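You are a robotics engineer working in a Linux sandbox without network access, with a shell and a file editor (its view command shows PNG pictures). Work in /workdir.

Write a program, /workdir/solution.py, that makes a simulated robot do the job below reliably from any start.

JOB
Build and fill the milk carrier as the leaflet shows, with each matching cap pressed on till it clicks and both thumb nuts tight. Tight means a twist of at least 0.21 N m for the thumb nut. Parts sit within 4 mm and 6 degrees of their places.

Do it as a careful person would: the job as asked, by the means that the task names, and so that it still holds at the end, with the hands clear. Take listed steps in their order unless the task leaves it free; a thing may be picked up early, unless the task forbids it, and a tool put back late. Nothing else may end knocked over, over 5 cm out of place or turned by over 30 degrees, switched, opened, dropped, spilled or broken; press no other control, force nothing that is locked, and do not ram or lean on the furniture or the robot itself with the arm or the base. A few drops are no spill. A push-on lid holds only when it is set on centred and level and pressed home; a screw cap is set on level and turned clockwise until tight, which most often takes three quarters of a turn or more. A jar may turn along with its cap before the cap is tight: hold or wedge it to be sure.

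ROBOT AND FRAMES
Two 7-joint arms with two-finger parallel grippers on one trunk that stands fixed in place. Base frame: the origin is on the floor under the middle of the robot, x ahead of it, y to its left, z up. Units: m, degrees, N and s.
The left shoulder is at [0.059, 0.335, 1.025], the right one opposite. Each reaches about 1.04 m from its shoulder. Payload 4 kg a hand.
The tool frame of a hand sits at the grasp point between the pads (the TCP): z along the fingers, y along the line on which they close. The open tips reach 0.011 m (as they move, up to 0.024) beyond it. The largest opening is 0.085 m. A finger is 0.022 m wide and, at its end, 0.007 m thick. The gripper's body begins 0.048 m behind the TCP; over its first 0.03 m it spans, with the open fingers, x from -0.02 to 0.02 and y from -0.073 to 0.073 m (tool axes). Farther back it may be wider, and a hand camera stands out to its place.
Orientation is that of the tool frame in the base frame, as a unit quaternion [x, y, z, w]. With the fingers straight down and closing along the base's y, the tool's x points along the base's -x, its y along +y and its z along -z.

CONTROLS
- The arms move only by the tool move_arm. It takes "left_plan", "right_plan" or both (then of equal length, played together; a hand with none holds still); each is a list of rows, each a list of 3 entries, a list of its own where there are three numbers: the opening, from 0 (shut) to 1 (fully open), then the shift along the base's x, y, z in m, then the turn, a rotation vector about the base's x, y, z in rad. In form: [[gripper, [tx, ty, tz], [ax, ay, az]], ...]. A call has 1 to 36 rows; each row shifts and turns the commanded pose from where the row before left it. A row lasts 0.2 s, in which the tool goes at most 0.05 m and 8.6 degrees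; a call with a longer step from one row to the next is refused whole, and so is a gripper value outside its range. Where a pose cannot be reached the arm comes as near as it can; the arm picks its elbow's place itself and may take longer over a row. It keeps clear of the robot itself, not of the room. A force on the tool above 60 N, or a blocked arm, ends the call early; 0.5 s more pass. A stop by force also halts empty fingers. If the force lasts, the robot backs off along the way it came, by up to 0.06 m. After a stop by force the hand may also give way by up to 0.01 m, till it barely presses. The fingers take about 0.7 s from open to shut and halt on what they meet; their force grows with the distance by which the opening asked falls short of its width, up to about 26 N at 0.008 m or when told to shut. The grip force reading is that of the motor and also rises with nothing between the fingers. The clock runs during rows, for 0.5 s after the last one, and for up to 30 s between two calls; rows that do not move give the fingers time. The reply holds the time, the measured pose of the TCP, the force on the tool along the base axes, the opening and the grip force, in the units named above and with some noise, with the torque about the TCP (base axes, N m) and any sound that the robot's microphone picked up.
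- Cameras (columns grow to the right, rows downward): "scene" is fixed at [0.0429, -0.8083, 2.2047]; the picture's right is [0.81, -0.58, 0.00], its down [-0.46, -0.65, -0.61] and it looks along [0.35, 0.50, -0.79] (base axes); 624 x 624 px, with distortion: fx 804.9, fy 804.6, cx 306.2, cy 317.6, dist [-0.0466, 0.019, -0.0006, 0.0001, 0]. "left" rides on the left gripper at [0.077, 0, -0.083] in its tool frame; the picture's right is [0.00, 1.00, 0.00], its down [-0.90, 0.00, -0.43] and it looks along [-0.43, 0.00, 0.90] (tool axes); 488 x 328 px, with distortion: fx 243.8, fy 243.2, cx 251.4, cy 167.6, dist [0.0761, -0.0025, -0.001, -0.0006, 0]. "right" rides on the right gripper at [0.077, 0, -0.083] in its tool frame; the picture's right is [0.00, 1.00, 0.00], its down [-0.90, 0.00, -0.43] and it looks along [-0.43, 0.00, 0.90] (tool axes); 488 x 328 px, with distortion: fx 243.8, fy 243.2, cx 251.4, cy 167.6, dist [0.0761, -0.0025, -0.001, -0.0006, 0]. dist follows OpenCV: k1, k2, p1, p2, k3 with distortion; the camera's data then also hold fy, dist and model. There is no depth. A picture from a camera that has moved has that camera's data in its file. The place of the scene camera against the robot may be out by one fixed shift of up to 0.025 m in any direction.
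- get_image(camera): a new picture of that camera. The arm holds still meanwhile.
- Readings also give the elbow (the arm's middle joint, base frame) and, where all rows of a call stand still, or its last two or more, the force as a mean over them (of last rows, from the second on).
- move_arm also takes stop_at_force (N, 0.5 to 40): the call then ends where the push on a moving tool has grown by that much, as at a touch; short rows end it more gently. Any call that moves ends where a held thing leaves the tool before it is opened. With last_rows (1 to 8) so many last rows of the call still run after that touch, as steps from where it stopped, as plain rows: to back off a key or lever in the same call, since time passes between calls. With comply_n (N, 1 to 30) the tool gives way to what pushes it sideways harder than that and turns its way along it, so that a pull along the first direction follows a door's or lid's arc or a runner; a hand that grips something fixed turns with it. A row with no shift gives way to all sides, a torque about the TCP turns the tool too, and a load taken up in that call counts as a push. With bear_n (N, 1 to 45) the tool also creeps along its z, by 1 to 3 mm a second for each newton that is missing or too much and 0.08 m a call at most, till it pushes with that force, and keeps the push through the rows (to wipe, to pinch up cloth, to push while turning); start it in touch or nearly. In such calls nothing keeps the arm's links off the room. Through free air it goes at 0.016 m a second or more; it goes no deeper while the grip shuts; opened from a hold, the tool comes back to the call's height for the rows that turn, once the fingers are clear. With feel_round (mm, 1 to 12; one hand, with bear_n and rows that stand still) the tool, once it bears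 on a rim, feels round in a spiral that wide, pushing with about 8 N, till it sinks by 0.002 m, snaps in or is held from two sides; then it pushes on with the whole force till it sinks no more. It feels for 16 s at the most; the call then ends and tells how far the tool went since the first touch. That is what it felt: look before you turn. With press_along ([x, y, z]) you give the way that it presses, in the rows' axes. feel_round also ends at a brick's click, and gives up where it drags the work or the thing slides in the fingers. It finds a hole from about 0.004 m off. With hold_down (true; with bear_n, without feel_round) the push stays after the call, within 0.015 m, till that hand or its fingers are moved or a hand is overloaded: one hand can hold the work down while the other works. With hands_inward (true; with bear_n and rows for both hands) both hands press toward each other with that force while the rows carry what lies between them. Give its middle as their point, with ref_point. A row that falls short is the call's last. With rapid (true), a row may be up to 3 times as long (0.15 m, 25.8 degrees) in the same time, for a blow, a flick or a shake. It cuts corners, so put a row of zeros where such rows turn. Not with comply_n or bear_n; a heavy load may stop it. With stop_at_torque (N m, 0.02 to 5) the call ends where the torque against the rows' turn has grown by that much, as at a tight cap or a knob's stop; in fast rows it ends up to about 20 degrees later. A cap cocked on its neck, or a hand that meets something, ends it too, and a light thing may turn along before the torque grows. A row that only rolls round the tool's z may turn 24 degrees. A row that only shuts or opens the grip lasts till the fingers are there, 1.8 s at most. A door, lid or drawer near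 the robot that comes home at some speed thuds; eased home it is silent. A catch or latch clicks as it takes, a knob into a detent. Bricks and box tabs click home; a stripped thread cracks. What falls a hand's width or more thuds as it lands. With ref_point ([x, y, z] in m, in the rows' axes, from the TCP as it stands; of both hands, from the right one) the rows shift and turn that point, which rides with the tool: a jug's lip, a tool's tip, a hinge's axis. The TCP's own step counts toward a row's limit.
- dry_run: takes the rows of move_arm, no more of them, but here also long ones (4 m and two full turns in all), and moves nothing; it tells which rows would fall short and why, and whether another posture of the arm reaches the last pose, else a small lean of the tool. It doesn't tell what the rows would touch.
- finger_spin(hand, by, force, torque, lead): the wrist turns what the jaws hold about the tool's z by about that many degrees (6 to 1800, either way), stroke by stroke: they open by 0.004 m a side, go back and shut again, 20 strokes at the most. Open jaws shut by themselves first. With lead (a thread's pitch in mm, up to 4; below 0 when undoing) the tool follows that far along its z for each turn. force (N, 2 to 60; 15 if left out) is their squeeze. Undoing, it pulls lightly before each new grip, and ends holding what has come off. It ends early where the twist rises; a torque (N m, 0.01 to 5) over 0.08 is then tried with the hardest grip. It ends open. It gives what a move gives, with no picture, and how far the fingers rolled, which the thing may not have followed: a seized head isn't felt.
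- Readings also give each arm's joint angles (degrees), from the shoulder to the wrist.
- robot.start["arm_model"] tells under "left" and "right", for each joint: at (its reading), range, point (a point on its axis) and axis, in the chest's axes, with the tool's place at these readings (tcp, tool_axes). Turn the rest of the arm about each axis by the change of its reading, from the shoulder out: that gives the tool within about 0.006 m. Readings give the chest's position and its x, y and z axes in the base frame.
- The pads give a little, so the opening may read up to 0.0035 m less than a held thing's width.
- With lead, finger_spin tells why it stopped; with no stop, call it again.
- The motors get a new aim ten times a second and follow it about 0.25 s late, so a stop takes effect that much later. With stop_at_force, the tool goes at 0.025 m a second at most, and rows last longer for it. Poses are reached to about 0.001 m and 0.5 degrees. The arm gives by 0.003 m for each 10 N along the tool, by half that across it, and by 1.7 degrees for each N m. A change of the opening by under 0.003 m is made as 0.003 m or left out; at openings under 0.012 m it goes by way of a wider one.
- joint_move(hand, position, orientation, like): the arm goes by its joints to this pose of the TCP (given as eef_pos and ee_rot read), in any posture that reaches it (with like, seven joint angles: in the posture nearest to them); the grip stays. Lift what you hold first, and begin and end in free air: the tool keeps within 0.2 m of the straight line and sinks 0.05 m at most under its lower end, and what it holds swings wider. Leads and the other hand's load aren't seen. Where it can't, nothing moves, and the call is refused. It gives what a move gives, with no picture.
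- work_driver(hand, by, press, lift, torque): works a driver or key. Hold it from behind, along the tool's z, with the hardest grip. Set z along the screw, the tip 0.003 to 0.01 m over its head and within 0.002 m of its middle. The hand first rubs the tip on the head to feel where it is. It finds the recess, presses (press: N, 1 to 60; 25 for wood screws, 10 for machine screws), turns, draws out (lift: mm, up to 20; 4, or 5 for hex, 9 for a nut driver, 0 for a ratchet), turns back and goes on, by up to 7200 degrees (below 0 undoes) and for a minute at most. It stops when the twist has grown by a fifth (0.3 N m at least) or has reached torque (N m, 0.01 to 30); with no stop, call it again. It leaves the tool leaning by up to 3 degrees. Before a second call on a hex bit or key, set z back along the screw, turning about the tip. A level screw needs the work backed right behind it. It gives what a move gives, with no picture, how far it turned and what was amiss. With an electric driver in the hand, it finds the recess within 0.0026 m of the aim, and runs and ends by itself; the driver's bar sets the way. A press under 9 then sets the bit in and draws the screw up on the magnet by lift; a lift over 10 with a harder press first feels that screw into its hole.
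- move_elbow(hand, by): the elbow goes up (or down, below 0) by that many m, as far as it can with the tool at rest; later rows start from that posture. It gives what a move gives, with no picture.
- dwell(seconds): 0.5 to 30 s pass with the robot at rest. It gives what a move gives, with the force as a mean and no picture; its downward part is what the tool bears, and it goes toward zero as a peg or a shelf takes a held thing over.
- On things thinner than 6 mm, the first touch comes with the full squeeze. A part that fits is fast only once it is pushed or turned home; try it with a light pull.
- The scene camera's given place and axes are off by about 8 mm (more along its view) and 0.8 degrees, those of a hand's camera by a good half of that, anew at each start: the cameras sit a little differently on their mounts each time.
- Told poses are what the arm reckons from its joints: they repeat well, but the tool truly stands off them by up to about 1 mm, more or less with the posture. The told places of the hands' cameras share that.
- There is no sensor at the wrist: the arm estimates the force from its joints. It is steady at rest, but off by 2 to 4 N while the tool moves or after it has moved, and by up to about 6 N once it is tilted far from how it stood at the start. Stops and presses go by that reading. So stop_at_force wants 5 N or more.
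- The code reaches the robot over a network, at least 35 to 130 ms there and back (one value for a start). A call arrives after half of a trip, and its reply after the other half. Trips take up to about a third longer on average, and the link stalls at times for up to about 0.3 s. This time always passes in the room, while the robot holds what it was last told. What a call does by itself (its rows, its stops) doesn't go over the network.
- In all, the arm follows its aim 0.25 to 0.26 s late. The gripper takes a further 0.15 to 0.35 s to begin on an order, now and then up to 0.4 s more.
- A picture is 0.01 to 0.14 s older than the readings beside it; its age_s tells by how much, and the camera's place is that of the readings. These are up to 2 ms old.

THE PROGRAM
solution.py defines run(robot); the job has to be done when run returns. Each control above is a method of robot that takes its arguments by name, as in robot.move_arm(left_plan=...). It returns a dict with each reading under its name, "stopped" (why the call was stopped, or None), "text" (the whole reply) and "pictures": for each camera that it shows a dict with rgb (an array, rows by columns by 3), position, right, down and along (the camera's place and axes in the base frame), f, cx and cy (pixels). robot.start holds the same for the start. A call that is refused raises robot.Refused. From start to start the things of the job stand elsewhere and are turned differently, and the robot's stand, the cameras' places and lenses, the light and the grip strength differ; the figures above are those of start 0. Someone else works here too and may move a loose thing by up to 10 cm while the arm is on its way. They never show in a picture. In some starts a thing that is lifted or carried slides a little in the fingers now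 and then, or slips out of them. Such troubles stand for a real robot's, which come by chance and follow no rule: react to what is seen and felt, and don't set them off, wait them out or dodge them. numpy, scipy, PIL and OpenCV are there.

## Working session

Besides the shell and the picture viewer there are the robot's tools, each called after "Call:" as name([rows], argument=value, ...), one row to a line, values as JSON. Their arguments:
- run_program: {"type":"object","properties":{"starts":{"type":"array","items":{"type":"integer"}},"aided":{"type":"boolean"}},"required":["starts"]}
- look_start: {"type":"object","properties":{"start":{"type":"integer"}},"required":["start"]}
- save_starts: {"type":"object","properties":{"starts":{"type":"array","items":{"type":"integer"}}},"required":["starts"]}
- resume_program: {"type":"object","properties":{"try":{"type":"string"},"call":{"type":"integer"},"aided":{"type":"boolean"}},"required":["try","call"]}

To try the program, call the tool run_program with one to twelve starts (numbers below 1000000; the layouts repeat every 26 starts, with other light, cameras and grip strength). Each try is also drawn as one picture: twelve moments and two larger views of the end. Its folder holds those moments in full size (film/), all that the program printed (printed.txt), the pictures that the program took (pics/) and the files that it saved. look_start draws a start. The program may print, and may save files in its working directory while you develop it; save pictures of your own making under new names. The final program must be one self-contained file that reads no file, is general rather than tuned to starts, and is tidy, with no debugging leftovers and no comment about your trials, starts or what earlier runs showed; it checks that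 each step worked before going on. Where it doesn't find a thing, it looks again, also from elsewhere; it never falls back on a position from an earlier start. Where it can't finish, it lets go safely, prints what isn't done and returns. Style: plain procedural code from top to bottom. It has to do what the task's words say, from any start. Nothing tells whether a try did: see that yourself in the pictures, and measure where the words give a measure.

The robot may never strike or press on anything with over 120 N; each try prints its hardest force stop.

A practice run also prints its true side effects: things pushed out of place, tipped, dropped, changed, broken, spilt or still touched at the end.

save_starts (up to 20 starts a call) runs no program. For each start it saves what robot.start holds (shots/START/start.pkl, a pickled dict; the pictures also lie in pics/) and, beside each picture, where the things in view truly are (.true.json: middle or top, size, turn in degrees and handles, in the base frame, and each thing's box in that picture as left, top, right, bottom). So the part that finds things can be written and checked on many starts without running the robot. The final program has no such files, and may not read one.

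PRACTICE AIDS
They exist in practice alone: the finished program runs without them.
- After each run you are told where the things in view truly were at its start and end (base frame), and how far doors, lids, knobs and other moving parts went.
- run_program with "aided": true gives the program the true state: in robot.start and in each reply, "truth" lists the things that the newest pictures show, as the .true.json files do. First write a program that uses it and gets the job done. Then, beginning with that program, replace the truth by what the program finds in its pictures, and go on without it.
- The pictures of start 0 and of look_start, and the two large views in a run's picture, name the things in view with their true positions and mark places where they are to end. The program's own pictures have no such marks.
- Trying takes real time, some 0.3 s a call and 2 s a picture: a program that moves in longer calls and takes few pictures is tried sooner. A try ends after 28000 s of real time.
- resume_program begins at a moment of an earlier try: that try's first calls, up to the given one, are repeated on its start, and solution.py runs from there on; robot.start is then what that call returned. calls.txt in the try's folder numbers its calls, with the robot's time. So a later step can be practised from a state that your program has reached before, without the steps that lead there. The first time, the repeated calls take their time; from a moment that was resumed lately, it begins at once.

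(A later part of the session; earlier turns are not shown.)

View /tmp/m.png

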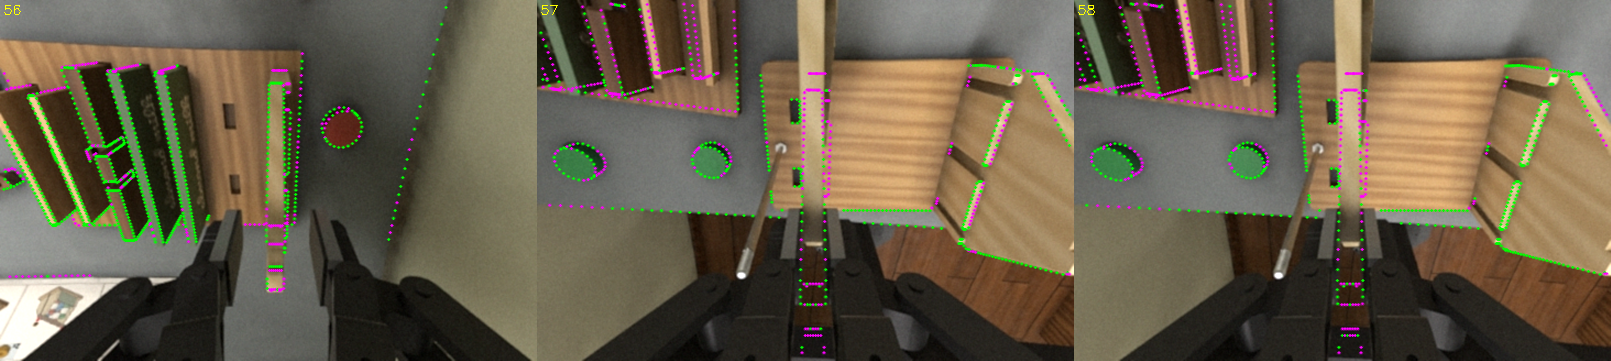

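```bash
cd /workdir; grep -h "SLID" runs/03[3468]_start*/log.txt | sed 's/.*SLID //; s/, /,/g' | sort | awk '{printf "%s; ", $0} END{print ""}' | sed 's/-0\.0/0/g; s/\.0\b//g'; echo; grep -h "DROP " runs/03[23468]_start*/printed.txt | awk '{$NF="";$(NF-1)="";$(NF-2)="";print}' | sed 's/ [0-9] *$//; s/ *$//' | sort | uniq -c; sed -n '1,/^def obstacles/p' src/d_plan.py | head -60; sed -n '/^def tips_at/,/^def plan(/p' src/d_plan.py
```

```text
[101 t214 p27] SLIDE [602.7,-0.4,756] rot[0,0,3.7]; [104 t192 p27] SLIDE [604.2,-68.8,756] rot[0,0,3.9]; [107 t200 p31] SLIDE [605.1,-65.4,756] rot[0,0,4.2]; [107 t211 p27] SLIDE [602.8,-69.6,756] rot[0,0,4]; [108 t195 p27] SLIDE [602.8,-69.7,756] rot[0,0,4]; [112 t215 p31] SLIDE [603.7,-41.7,756] rot[0,0,4.1]; [112 t240 p35] SLIDE [604.1,-41.9,756] rot[0,0,3.9]; [121 t221 p31] SLIDE [603.8,-42,756] rot[0,0,3.9]; [121 t238 p31] SLIDE [604,-42.4,756] rot[0,0,4]; [127 t247 p31] SLIDE [604.3,-27.2,756] rot[0,0,4]; [130 t284 p43] SLIDE [603.4,127.5,756] rot[0,0,4]; [137 t290 p42] SLIDE [603.7,-26.7,756] rot[0,0,4]; [153 t322 p44] SLIDE [603.4,-27.3,756] rot[0,0,3.8]; [51 t111 p18] SLIDE [604.3,-62.4,756] rot[0,0,4]; [53 t113 p19] SLIDE [602.1,-71.9,756] rot[0,0,3.7]; [54 t116 p19] SLIDE [604.2,-78.8,756] rot[0,0,3.9]; [66 t145 p22] SLIDE [604.3,40.6,756] rot[0,0,3.9]; [68 t146 p23] SLIDE [603.5,-37.8,756] rot[0,0,3.5]; [68 t150 p23] SLIDE [603.2,23.2,756] rot[0,0,3.7]; [70 t152 p23] SLIDE [603.4,28.6,756] rot[0,0,3.8]; [71 t151 p23] SLIDE [603.1,-83.2,756] rot[0,0,3.8]; [74 t149 p26] SLIDE [603.5,-65.7,756] rot[0,0,4]; [77 t149 p23] SLIDE [603.7,58.5,756] rot[0,0,3.9]; [78 t169 p23] SLIDE [604.2,58,756] rot[0,0,3.8]; [79 t147 p23] SLIDE [603.1,-65.5,756] rot[0,0,3.8]; [81 t157 p23] SLIDE [604.8,24.9,756] rot[0,0,4.3]; [83 t172 p27] SLIDE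 [604.4,72.1,756] rot[0,0,4.2]; [84 t153 p23] SLIDE [603.7,-38.4,756] rot[0,0,3.9]; [84 t168 p23] SLIDE [603.7,-38.2,756] rot[0,0,3.7]; [86 t179 p27] SLIDE [603.5,-61.7,756] rot[0,0,3.5]; [89 t180 p27] SLIDE [604.4,-68.8,756] rot[0,0,3.9]; [90 t159 p23] SLIDE [603.9,-38.1,756] rot[0,0,3.9]; [90 t174 p31] SLIDE [602.8,57.1,756] rot[0,0,4.2]; [95 t207 p30] SLIDE [604.6,-0.8,756] rot[0,0,4]; [99 t195 p27] SLIDE [603.3,-0.4,756] rot[0,0,4.1]; block 1 [-0.6,0,-10] rot[0,-0.1,0] ; block 1 [-0.7,0,-4.5] rot[0,-0.2,0] ; block 1 [0.1,0,-2] rot[0,-0.7,0] ; block 2 [0,16.9,1.8] rot[10,0,0]; block 2 [0,8.6,0.5] rot[5.2,0,0] ; block 2 [-0.1,0,-3.5] rot[0,0.3,0] ; block 2 [-0.2,0,-4] rot[0,0.1,0] ; block 2 [-0.2,0,-7] rot[0,-0.2,0] ; block 2 [0.1,0,-7.1] rot[0,0.2,0] ; block 2 [0.4,0,-7] rot[0,0.1,0] ; block 2 [0.7,0,-4] rot[0,-0.7,0]; bottle 2 [-24.2,0,1.4] rot[0,10.4,0] ; bottle 2 [-4.7,-1.3,-0.1] rot[-0.5,2,0] ; bottle 3 [0.2,0,-2] rot[0,0.1,0] ; bottle 3 [0.3,-0.6,-4.5] rot[-0.3,-0.2,0]; bottle 4 [0,-5.5,-2.4] rot[-1.9,0,0] ; bottle 4 [-1,0.3,-5.5] rot[0,0.1,0] ; bottle 4 [-4.9,0,-3.5] rot[0,2,0]; cap 1 [-0.1,-0.2,1.5] rot[-3.7,1,0]; cap 1 [-0.2,-0.8,1] rot[-3.7,1,0] ; cap 1 [-0.7,-0.7,3.5] rot[0,0,0] ; cap 1 [0.1,0,2.5] rot[0,-2.9,0]; cap 1 [0.2,0.3,0] rot[4.1,-2.4,0]; cap 1 [0.2,0.3,0.6] rot[3.3,-1.9,0] ; cap 1 [0.3,-0.1,1] rot[-1,-3.7,0]; cap 1 [0.4,0.1,1] rot[1,-3.7,0] ; cap 1 [0.5,0.8,0.7] rot[3.3,-1.9,0] ; cap 2 [-0.1,0,0.1] rot[1,-3.7,0] ; cap 2 [-0.1,0,-0.4] rot[0,-3.8,0] ; cap 2 [-0.7,0.2,3] rot[0.2,0.9,0]; cap 2 [0.4,0.7,5.5] rot[3.3,-1.9,0] ; cap 3 [-0.2,0,0.5] rot[1,-3.7,0] ; cap 3 [-0.2,-0.2,0.6] rot[-2.7,2.7,0] ; cap 3 [-0.2,-0.2,1.6] rot[-2.7,2.7,0]; cap 3 [-0.7,0,-2.1] rot[0,1,0] ; cap 3 [-0.7,0.4,8.5] rot[-1,-1.7,0]; cap 3 [0.1,0.1,2] rot[-0.7,0.7,0]; cap 3 [0.3,-0.2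,-2.7] rot[0,0,0]; cap 3 [0.4,-0.1,0.1] rot[-1,-3.7,0] ; cap 3 [0.5,-0.1,1.1] rot[-1.2,-4.6,0]; cap 3 [0.7,-0.4,1.6] rot[-1.9,-3.3,0] ; cap 3 [0.8,0,1.1] rot[0,-3.8,0]; cap 3 [0.9,0,1.1] rot[0,-3.8,0] ; cap 4 [0,0,-0.5] rot[-1,-3.7,0] ; cap 4 [0.2,-0.1,1] rot[-1,-3.7,0]; cap 4 [0.3,-0.1,0.5] rot[-1,-3.7,0] ; cap 4 [0.3,0.1,1.6] rot[1,-3.7,0]; cap 4 [0.4,0.1,-0.5] rot[1,-3.7,0] ; cap 4 [0.5,-0.1,5.5] rot[-0.5,-1.8,0]; cap 4 [0.7,-0.2,1.5] rot[-1,-3.7,0] ; cap 4 [0.7,1.3,4.6] rot[3.3,-1.9,0]; end board 1 [-1,0,11.6] rot[0,-0.2,0] grounded; end board 1 [-10.5,0,-2.5] rot[0,3.7,0] grounded; end board 1 [-15.9,0,-18.3] rot[0,7,0] grounded; end board 1 [-2.5,0,-4.5] rot[0,1,0] grounded; end board 1 [-6.8,0,-4.3] rot[0,3,0]; end board 1 [2.5,0,-3.7] rot[0,-1.4,0]; end board 2 [-0.8,0,-13.4] rot[0,-0.1,0] grounded; end board 2 [-11.3,0,-2.4] rot[0,4.8,0]; end board 2 [-27,0,-2.1] rot[0,9,0] grounded; end board 2 [-29.3,0,-32.1] rot[0,11.8,0] grounded; end board 2 [-4.5,0,-1.4] rot[0,1.9,0] grounded; end board 2 [0.5,0,-1.8] rot[0,0.2,0] grounded; end board 2 [0.5,0,-18.4] rot[0,-0.1,0] grounded; end board 2 [1.3,0,3.1] rot[0,-0.2,0]; end board 2 [22.2,0,-4.8] rot[0,-9.3,0]; end board 2 [28.6,0,-10.4] rot[0,-10,0] grounded; end board 2 [6.6,0,-0.9] rot[0,-2.6,0]; end board 2 [8.1,0,8] rot[0,-3.8,0]; end board 2 [9.1,0,-1.8] rot[0,-4.7,0] grounded; end board 2 [9.4,0,-2.1] rot[0,-3.9,0]; nut 1 [0.2,-0.9,-0.7] rot[-3.7,-1,0] ; nut 2 [1.5,0.4,-4.3] rot[1,-3.7,0] ; 

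      2 DROP bottle
      4 DROP cap
      2 DROP end board
      1 DROP long divider
      7 DROP nut
      1 DROP short divider
      3 DROP side board


# ---------------------------------------------------------------- planning

# A way to hold a thing: its width between the pads, the room left on each side of it, the height of the finger tips on it,
# the places along it, the hand's leans and its turns against the thing, how far it is lifted straight up,
# the frame on the thing in which all this is measured, and how awkward the hold is.
Hold = namedtuple("Hold", "width spare height places leans turns lift face cost", defaults=((0,), range(-40, 46, 5), (0,), 0.012, np.eye(4), 0.0))
HOLDS = {"end board": [Hold(0.01, 0.005, 0.133, (-0.034, -0.029, 0.029, 0.034), range(-30, 31, 3), (0, 180), 0.024)],
         "long divider": [Hold(0.012, 0.004, 0.037, (-0.045, -0.012, -0.006, 0, 0.006, 0.012, 0.045), range(-30, 31, 3), lift=0.022)],
         "side board": [Hold(0.008, 0.004, 0.04, np.arange(-0.04, 0.041, 0.01), lift=0.022)],
         "short divider": [Hold(0.006, 0.003, 0.03, (-0.03, -0.024, 0.024, 0.03), lift=0.022)],
         "block": [Hold(0.026, 0.006, 0.074), Hold(0.053, 0.005, 0.078, turns=(90,))],
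         "bottle": [Hold(0.033, 0.007, 0.121)],
         "cap": [Hold(0.04, 0.007, 0.002)],
         "nut": [Hold(0.028, 0.007, 0.002)],
         "bar": [Hold(0.017, 0.004, 0.002, np.arange(-0.06, 0.061, 0.02))],
         "floor": [Hold(0.006, 0.01, ROD_TOP - 0.022, turns=(0, 30, -30))]}
# The parts by which a thing that has fallen over can be pinched, and along which of its axes.
PINCHES = {of_kind: [(KINDS[of_kind]["boxes"][0], axis) for axis in "yz"] for of_kind in PLAIN}
PINCHES.update({"end board": [(box(-0.04, 0.04, -0.005, 0.005, 0.079, 0.16), "y"), (box(-0.083, 0.083, -0.005, 0.011, 0, 0.071), "y"),
                              (box(-0.063, 0.063, 0.005, 0.011, 0, 0.071), "z")]
                + [(box(x - 0.0115, x + 0.0115, -0.005, 0.005, -0.026, 0), "x") for x in (-0.04, 0.04)],
                "block": [(box(-0.0265, 0.0265, -0.013, 0.013, 0, 0.098), axis) for axis in "yx"],
                "bottle": [(box(-0.009, 0.009, -0.027, 0.027, 0.02, 0.09), "y")],
                "cap": [(box(-0.009, 0.009, -0.02, 0.02, 0, 0.016), "y"), (box(-0.02, 0.02, -0.009, 0.009, 0, 0.016), "z")],
                "nut": [(box(-0.009, 0.009, -0.014, 0.014, 0.006, 0.016), "y"), (box(-0.014, 0.014, -0.007, 0.007, 0, 0.016), "z")]})
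CRUISE, HOVER, RAKE, MARGIN = TABLE + 0.16, 0.04, 0.07, 0.024


def obstacles(side):
def tips_at(where, lean, opening):
    """The tool frame with the finger tips at this frame's origin, pointing down and leaning toward its x."""
    return where @ frame(tilt=(0, -lean)) @ DOWN @ frame(z=-tip_of(opening))


def grips_of(hold, leans=None):
    """Tool frames in the thing's own frame, and how awkward each is."""
    frames, costs = [], []
    for turn, place, lean in itertools.product(hold.turns, hold.places, np.array(hold.leans if leans is None else leans) * DEG):
        tips = hold.height + (0.011 if hold.height < 0.01 else 0.004) * abs(np.sin(lean))
        frames.append(tips_at(hold.face @ frame(place, 0, tips, turn * DEG), lean, hold.width))
        costs.append(0.006 * abs(lean - 5 * DEG) + 0.04 * abs(place) + 0.003 * (turn == 90) + hold.cost)
    return np.array(frames), np.array(costs) + DICE.normal(size=len(costs)) * 0.001 * min(STATE["misses"], 3)


def odd_holds(of_kind):
    """Holds from all sides and at several depths on the parts by which a thing can be pinched."""
    holds, leans, heart = [], np.arange(-45, 46, 15), KINDS[of_kind]["boxes"][:, :3, 3].mean(0)
    for (part, axis), quarter in itertools.product(PINCHES[of_kind], range(4)):
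        face = {"x": frame(yaw=90 * DEG), "y": frame(), "z": frame(tilt=(90 * DEG, 0))}[axis] @ frame(tilt=(0, quarter * 90 * DEG))
        long, half, high = np.abs(face[:3, :3].T @ part[:3, :3]).sum(1)
        face[:3, 3] = part[:3, 3] - high * face[:3, 2]
        depths = [depth for depth in (0.024, 0.012, 2 * high - 0.002, 2 * high - 0.0035) if depth <= min(0.024, 2 * high + 0.007)]
        places = np.linspace(0.006 - long, long - 0.006, 2 * int(np.ceil(long / 0.022)) + 1) if long > 0.016 else [0]
        for depth, place, turn in itertools.product(depths, places, (0, 180)):
            cost = 0.002 + 0.04 * np.linalg.norm(part[:3, 3] - heart) + 0.00003 / min(depth, 2 * high)
            hold = Hold(2 * half, min(0.004, WIDEST / 2 - half), 2 * high - depth, [place], leans[np.abs(leans) < (20 if depth < 0.011 else 50)], [turn], 0.02, face, cost)
            clear = gaps(grips_of(hold)[0][:, None] @ hand_boxes(hold.width + 0.004), KINDS[of_kind]["boxes"]) > 0.0012
            holds += [hold._replace(leans=hold.leans[clear])] * int(clear.any())
    return holds


def turns_of(of_kind):
    """The turns about the upright after which a thing looks the same."""
    step = KINDS[of_kind]["symmetry"] or 15 * DEG
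    return np.array([frame(yaw=yaw) for yaw in np.arange(0, 2 * np.pi - 0.01, step)])


def backed(where, distance):
    """Tool frames drawn back along their fingers."""
    return where @ frame(z=-distance)


def rate(side, hold, paths, release, fixed):
    """How well a hand can follow each path of tool frames with the thing, and open and draw back at its frame number `release`."""
    width, spare = hold[:2]
    shape = paths.shape[:-3]
    paths = paths.reshape(-1, *paths.shape[-3:])
    frames = np.concatenate([paths, paths[:, [release]], backed(paths[:, [release]], 0.02), backed(paths[:, [release]], HOVER)], 1)
    poses = poses_of(side, frames).reshape(len(paths), -1, 6)
    inside = reach(side, poses.reshape(-1, 6)).reshape(len(paths), -1).min(1) - (np.ptp(poses[..., 3], axis=1) > np.pi)
    merit, good = np.full(len(paths), -np.inf), np.flatnonzero(inside > 0)
    if len(good):
        free = np.minimum(room(poses[good, :-3].reshape(-1, 6), hand_boxes(width), fixed, 0.01).reshape(len(good), -1).min(1),
                          room(poses[good, -3:].reshape(-1, 6), hand_boxes(width + 2 * spare), fixed, 0.01).reshape(len(good), -1).min(1))
        roll = np.abs(poses[good, 0, 3] - azimuth(side, poses[good, 0]))
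        merit[good] = np.where(free > 0.0015, np.minimum(free, 0.007) + 0.25 * np.minimum(inside[good], 0.02) - 0.0006 * roll, -np.inf)
    return merit.reshape(shape)


def plan(of_kind, where, ways, fixed, leans=None, holds=None):
```

```bash
cd /workdir; wc -l src/*.py; cat src/a_base.py
```

```text
   357 src/a_base.py
   238 src/b_models.py
   331 src/c_vision.py
   258 src/c_wvision2.py
   320 src/d_plan.py
   361 src/e_look.py
   439 src/f_handle.py
   262 src/g_build.py
  2566 total
"""Build the milk carrier, fill it, cap the bottles and screw the handle on.

Things are modelled as boxes and edges. Colours find them, their edges give their exact
places, and every move is checked against the boxes before it is made.
Lengths are in metres and angles in radians. A "frame" is a 4 x 4 pose. A "pose" of a hand is
(x, y, z, twist, lean about x, lean about y), where twist is the heading of its camera side.
"""
import itertools
from collections import namedtuple

import cv2
import numpy as np
from scipy.optimize import least_squares
from scipy.sparse import csr_matrix
from scipy.sparse.csgraph import dijkstra
from scipy.spatial import cKDTree
from scipy.spatial.transform import Rotation

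DEG = np.pi / 180
TABLE = 0.74
SIDES = ("left", "right")
DOWN = np.diag([1.0, -1.0, -1.0, 1.0])
UP = np.array([0, 0, 1.0, 0, 0, 0])
NOTHING = np.zeros((0, 4, 4))
WIDEST = 0.085
WRIST, UPPER_ARM, FOREARM = 0.3097, 0.4208, 0.3143
CAMERA_AT = np.array([0.077, 0.0, -0.083])
CAMERA_AXES = np.array([[0, 1, 0], [-0.9027, 0, -0.4303], [-0.4303, 0, 0.9027]]).T

DICE = np.random.default_rng(1)
STATE = {}   # the robot and its last reply
HANDS = {}   # for each hand: shoulder, aim, opening, camera mount, what it holds and how
THINGS = {}  # for each thing found: its kind and its frame


class Trouble(Exception):
    """A step could not be done."""


class Blocked(Trouble):
    """There is no clear way to a pose."""


class Dropped(Trouble):
    """A thing has left the fingers; the arguments are its name and the hand."""


# ---------------------------------------------------------------- geometry

def frame(x=0.0, y=0.0, z=0.0, yaw=0.0, tilt=(0.0, 0.0)):
    result = np.eye(4)
    result[:3, :3] = cv2.Rodrigues(np.array([0.0, 0.0, yaw]))[0] @ cv2.Rodrigues(np.array([*tilt, 0.0], float))[0]
    result[:3, 3] = x, y, z
    return result


def frames_at(turns, places=0.0):
    result = np.tile(np.eye(4), (len(turns), 1, 1))
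    result[:, :3, :3], result[:, :3, 3] = turns.as_matrix(), places
    return result


def random_frames(places):
    return frames_at(Rotation.from_quat(DICE.normal(size=(len(places), 4))), places)


def placed(where, points):
    return np.asarray(points) @ where[:3, :3].T + where[:3, 3]


def yaw_of(where):
    return np.arctan2(where[1, 0], where[0, 0])


def wrapped(angle, period=2 * np.pi):
    return (angle + period / 2) % period - period / 2


def unit(vectors):
    return vectors / (np.linalg.norm(vectors, axis=-1, keepdims=True) + 1e-12)


def box(x0, x1, y0, y1, z0, z1):
    """A box as a matrix whose columns are its three half axes and its middle."""
    result = np.diag([abs(x1 - x0) / 2, abs(y1 - y0) / 2, abs(z1 - z0) / 2, 1.0])
    result[:3, 3] = (x0 + x1) / 2, (y0 + y1) / 2, (z0 + z1) / 2
    return result


def beam(start, end, across):
    """A box from start to end with the half axis `across` and a third one of across[3]."""
    result = np.eye(4)
    along = (np.array(end) - start) / 2
    result[:3] = np.column_stack([along, across[:3], unit(np.cross(along, across[:3])) * across[3], along + start])
    return result


def cylinder(radius, z0, z1):
    return [frame(yaw=k * 45 * DEG) @ box(-0.96 * radius, 0.96 * radius, -0.4 * radius, 0.4 * radius, z0, z1)
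            for k in range(4)]


def gaps(moving, fixed, far=0.03):
    """For each set of boxes in `moving`, its least distance from the `fixed` boxes, up to `far`."""
    result = np.full(len(moving), far)
    if not len(fixed):
        return result
    apart = np.abs(moving[:, :, None, :3, 3] - fixed[:, :3, 3])
    apart -= np.abs(moving[:, :, None, :3, :3]).sum(-1) + np.abs(fixed[:, :3, :3]).sum(-1)
    k, i, j = np.nonzero(apart.max(-1) < far)
    a, b = moving[k, i, :3], fixed[j, :3]
    rows_a, rows_b = a[:, :, :3].transpose(0, 2, 1), b[:, :, :3].transpose(0, 2, 1)
    crossed = np.cross(unit(rows_a)[:, :, None], unit(rows_b)[:, None]).reshape(-1, 9, 3)
    axes = unit(np.concatenate([rows_a, rows_b, crossed + 1e-9], 1))
    gap = np.abs(axes @ (a - b)[:, :, 3:])[..., 0] - np.abs(axes @ a[:, :, :3]).sum(2) - np.abs(axes @ b[:, :, :3]).sum(2)
    np.minimum.at(result, k, gap.max(1))
    return result


def clear_of(points, boxes):
    """How far each point lies outside all the boxes."""
    result = np.ones(len(points))
    for each in boxes:
        result = np.minimum(result, (np.abs((points - each[:3, 3]) @ unit(each[:3, :3].T).T) - np.linalg.norm(each[:3, :3], axis=0)).max(1))
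    return result


def lowest_of(boxes):
    return (boxes[..., 2, 3] - np.abs(boxes[..., 2, :3]).sum(-1)).min(-1)


def hidden(eye, points, boxes, slack=0.0015):
    """Which points a box hides from the eye."""
    if not len(boxes):
        return np.zeros(len(points), bool)
    inverse = np.linalg.inv(boxes)
    start = inverse[:, :3, :3] @ eye + inverse[:, :3, 3]
    step = np.einsum("bij,pj->pbi", inverse[:, :3, :3], points - eye) + 1e-12
    near, far = (-np.sign(step) - start) / step, (np.sign(step) - start) / step
    through = np.minimum(far.min(2), 1) - np.maximum(near.max(2), 0)
    return through.max(1) * np.linalg.norm(points - eye, axis=1) > slack


# ---------------------------------------------------------------- the hands

def tip_of(opening):
    """How far the finger tips reach beyond the TCP."""
    return np.sqrt(0.0602 ** 2 - (opening / 2 - 0.0047) ** 2) - 0.0358


def hand_boxes(opening):
    tip, half, swing = tip_of(opening), opening / 2, 0.8 * (1 - opening / WIDEST) - 0.119
    boxes = [box(-0.02, 0.02, -0.045, 0.045, -0.08, -0.048), box(-0.0375, 0.0375, -0.044, 0.044, -0.14, -0.075),
             box(-0.056, -0.03, -0.025, 0.025, -0.118, -0.08), box(0.03, 0.1, -0.016, 0.016, -0.118, -0.08),
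             box(-0.047, 0.083, -0.047, 0.047, -0.175, -0.133), box(-0.046, 0.046, -0.046, 0.046, -0.36, -0.175)]
    for s in (-1, 1):
        knuckle = np.array([0, s * (0.0306 + 0.0317 * np.cos(swing)), -0.083 + 0.0317 * np.sin(swing)])
        boxes += [box(-0.011, 0.011, s * half, s * (half + 0.008), tip - 0.038, tip),
                  box(-0.009, 0.009, s * half, s * (half + 0.0145), tip - 0.038, tip - 0.008),
                  box(-0.0195, 0.0195, s * (half + 0.001), s * (half + 0.031), tip - 0.06, tip - 0.038),
                  beam([0, s * (half + 0.025), tip - 0.048], knuckle, [0.0195, 0, 0, 0.0075]),
                  box(-0.0195, 0.0195, s * 0.03, knuckle[1] + s * 0.0075, -0.095, knuckle[2] + 0.007)]
    return np.array(boxes)


def frames_of(poses):
    poses = np.atleast_2d(poses)
    turn = Rotation.from_rotvec(poses[:, 3:4] * [0, 0, 1]) * Rotation.from_rotvec(poses[:, [4, 5, 5]] * [1, 1, 0])
    return frames_at(turn, poses[:, :3]) @ DOWN


def frame_of(pose):
    return frames_of(pose)[0]


def azimuth(side, point):
    away = np.asarray(point)[..., :2] - HANDS[side]["shoulder"][:2]
    return np.arctan2(away[..., 1], away[..., 0])


def poses_of(side, frames, twist_near=None):
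    """The poses for tool frames, with the twist that keeps the last joint nearest to its middle."""
    frames = np.reshape(frames, (-1, 4, 4))
    turn = Rotation.from_matrix((frames @ DOWN)[:, :3, :3])
    near = azimuth(side, frames[:, :3, 3] - WRIST * frames[:, :3, 2]) if twist_near is None else twist_near
    twist = near + wrapped(2 * np.arctan2(*turn.as_quat().T[2:]) - near)
    lean = (Rotation.from_rotvec(-twist[:, None] * [0, 0, 1]) * turn).as_rotvec()
    return np.column_stack([frames[:, :3, 3], twist, lean[:, :2]])


def pose_of(side, where, twist_near=None):
    return poses_of(side, where, twist_near)[0]


def other(side):
    return SIDES[side == "left"]


def parking(side):
    heading = HANDS[side]["heading"]
    return np.array([*(HANDS[side]["shoulder"][:2] + 0.41 * np.array([np.cos(heading), np.sin(heading)])), 1.04, heading, 0, 0])


def limits(side, poses):
    """With the elbow on top, the margins of the wrist's distance from the shoulder and from the parked hand, of the upper arm's rise and of the wrist's three joints."""
    poses = np.atleast_2d(poses)
    frames = frames_of(poses)
    across, along = frames[:, :3, 0], frames[:, :3, 2]
    wrist = frames[:, :3, 3] - WRIST * along
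    line = wrist - HANDS[side]["shoulder"]
    distance = np.linalg.norm(line, axis=1)
    line = unit(line)
    cosine = np.clip((distance ** 2 + FOREARM ** 2 - UPPER_ARM ** 2) / (2 * distance * FOREARM), -1, 1)[:, None]
    sine, top = np.sqrt(1 - cosine ** 2), unit([0, 0, 1] - line * line[:, 2:])
    forearm = cosine * line - sine * top
    bend = np.arccos(np.clip((forearm * along).sum(1), -1, 1))
    wring = np.arctan2((np.cross(line, top) * along).sum(1), -((sine * line + cosine * top) * along).sum(1))
    rough = poses[:, 3] - azimuth(side, wrist)
    roll = rough + wrapped(np.arctan2((np.cross(across, forearm) * along).sum(1), (across * forearm).sum(1)) - rough)
    upper = distance[:, None] * line - FOREARM * forearm
    rise = np.arctan2(upper[:, 2], (upper[:, :2] * unit(line[:, :2])).sum(1))
    parked = np.linalg.norm(wrist[:, :2] - parking(other(side))[:2], axis=1)
    angles = np.array([83 * DEG - rise, 135 * DEG - np.abs(wring), 113 * DEG - bend, bend - 18 * DEG, 167 * DEG - np.abs(roll)])
    return np.vstack([0.727 - distance, distance - 0.35, parked - 0.24, 0.2 * angles])


def reach(side, poses):
    """How far inside the arm's easy reach the poses lie; below zero they lie outside it."""
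    return limits(side, poses).min(0)


def between(poses, step=0.045, turn=8 * DEG):
    """The poses after the first one, with as many put between them as the steps need."""
    result = []
    for a, b in zip(poses[:-1], poses[1:]):
        count = int(max(1, np.ceil(np.linalg.norm((b - a)[:3]) / step - 1e-6), np.ceil(np.linalg.norm((b - a)[3:]) / turn - 1e-6)))
        while count > 1 and turned(np.linspace(a, b, count + 1)).max() > turn:
            count += 1
        result.extend(np.linspace(a, b, count + 1)[1:])
    return np.array(result)


def gone(poses):
    """The length of the way up to each pose, with turns counted as the way of a point on a part's rim."""
    return np.concatenate([[0], np.cumsum(np.linalg.norm(np.diff(poses, axis=0) * [1, 1, 1, 0.15, 0.15, 0.15], axis=1))])


def evenly(poses, step):
    """Poses at even steps along the way through these, after the first one, starting and ending gently."""
    way = gone(poses)
    times = np.linspace(0, 1, int(way[-1] / step) + 4)
    speeds = np.minimum(np.minimum(times[1:], 1 - times[:-1]) * len(times), 3)
    return np.column_stack([np.interp(np.cumsum(speeds) / speeds.sum() * way[-1], way, values) for values in np.transpose(poses)])


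def turns(poses):
    axes = frames_of(poses)[:, :3, :3]
    return Rotation.from_matrix(axes[1:] @ axes[:-1].transpose(0, 2, 1)).as_rotvec()


def turned(poses):
    return np.linalg.norm(turns(poses), axis=1)


def tool(side):
    """The tool frame as the arm last read it."""
    return frames_at(Rotation.from_quat([reading(side, "ee_rot")]), reading(side, "eef_pos"))[0]


def reading(side, name):
    return np.array(STATE["reply"][side + "_" + name], float)


def read_pose(side):
    roll = HANDS[side]["roll sign"] * reading(side, "joint angles")[6] * DEG
    where = tool(side)
    return pose_of(side, where, azimuth(side, where[:3, 3] - WRIST * where[:3, 2]) + roll)


def linkage(side, angles):
    """For each set of joint angles: the tool's frame, a point on each joint's axis, and these axes."""
    start = STATE["robot"].start
    model, points, axes = start["arm_model"][side], [], []
    where = frames_at(Rotation.from_matrix([np.transpose(start["chest axes"])]), start["chest position"])
    for point, axis, turn in zip(np.array(model["point"]), unit(np.array(model["axis"])), (angles - model["at"]).T * DEG):
        where = where @ frames_at(Rotation.from_rotvec(np.outer(turn, axis)), point)
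        points.append(where[:, :3, 3])
        axes.append(where[:, :3, :3] @ axis)
        where = where @ frame(*-point)
    return where @ frames_at(Rotation.from_matrix([np.transpose(model["tool_axes"])]), model["tcp"]), np.stack(points, 1), np.stack(axes, 1)


def stepped(side, angles, goal, swing=0.0):
    """The joint angles after the least change that brings the tool to the goal, as the arm itself would make it, and a swing of the elbow."""
    where, points, axes = linkage(side, angles)
    rates = np.concatenate([np.cross(axes, where[:, None, :3, 3] - points), axes], 2).transpose(0, 2, 1)
    rates = np.concatenate([rates, np.linalg.svd(rates)[2][:, 6:]], 1)
    turn = Rotation.from_matrix(goal[:3, :3] @ where[:, :3, :3].transpose(0, 2, 1)).as_rotvec()
    error = np.column_stack([(goal - where)[:, :3, 3], turn, swing * np.sign(np.linalg.det(rates))])
    return angles + np.clip(np.linalg.pinv(rates) @ error[..., None] / DEG, -30, 30)[..., 0]


def begin(robot):
    STATE.clear()
    THINGS.clear()
    STATE.update(robot=robot, reply=robot.start, clicks=0, misses=0)
    for side in SIDES:
        model = robot.start["arm_model"][side]
        HANDS[side] = {"shoulder": linkage(side, reading(side, "joint angles")[None])[1][0, 1],
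                       "roll sign": -np.sign(np.dot(model["axis"][6], model["tool_axes"][2])),
                       "opening": WIDEST, "mount": np.zeros(6), "holds": None, "hold": None, "grip": np.eye(4)}
        HANDS[side]["aim"] = read_pose(side)
        HANDS[side]["heading"] = azimuth(side, HANDS[side]["aim"])


def rows_for(side, path):
    """The arm takes rows to four decimals, so they are rounded in such a way that the errors don't add up."""
    grip = float(np.clip(HANDS[side]["opening"] / WIDEST, 0, 1))
    sums = np.hstack([path[:, :3], np.cumsum(np.vstack([np.zeros(3), turns(path)]), axis=0)])
    return [[grip, row[:3], row[3:]] for row in np.diff(sums.round(4), axis=0).round(4).tolist()]


def take_reply(reply):
    STATE["reply"] = reply
    STATE["clicks"] += "snap" in str(reply.get("heard"))
    for side, hand in HANDS.items():
        if hand["holds"]:
            THINGS[hand["holds"]]["at"] = tool(side) @ hand["grip"]
    return reply


def play(paths, **options):
    """Lead each hand along its path of poses. Returns why the arms were stopped, or None."""
    plans = {side: rows_for(side, path) for side, path in paths.items()}
    for first in range(0, max(map(len, plans.values())), 36):
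        stopped = take_reply(STATE["robot"].move_arm(**{side + "_plan": rows[first:first + 36] for side, rows in plans.items()}, **options))["stopped"]
        if stopped:
            break
    for side, path in paths.items():
        error = pose_of(side, tool(side), path[-1, 3]) - path[-1]
        if not stopped and "bear_n" not in options and (np.abs(error).max() > 0.04 or np.linalg.norm(error[:3]) > 0.007):
            stopped = "fell short"
        if stopped and "row's line" in stopped:
            line = np.vstack([path[0], between(path, 0.0002, 0.2 * DEG)])
            HANDS[side]["aim"] = line[np.argmin(np.linalg.norm((line - path[-1] - error) * [1, 1, 1, 0.03, 0.03, 0.03], axis=1))]
        else:
            HANDS[side]["aim"] = read_pose(side) if stopped or "bear_n" in options else path[-1]
    return stopped


def move(side, *poses, step=0.045, turn=8 * DEG, rest=0, opening=None, **options):
    """Go through the poses in straight lines and rest for some rows. Returns why the arm was stopped, or None."""
    hand = HANDS[side]
    if opening is not None:
        hand["opening"] = opening
    path = np.array([hand["aim"], *between([hand["aim"], *poses], step, turn)])
    return play({side: np.concatenate([path, np.tile(path[-1], (rest if poses else max(rest, 1), 1))])}, **options)
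```

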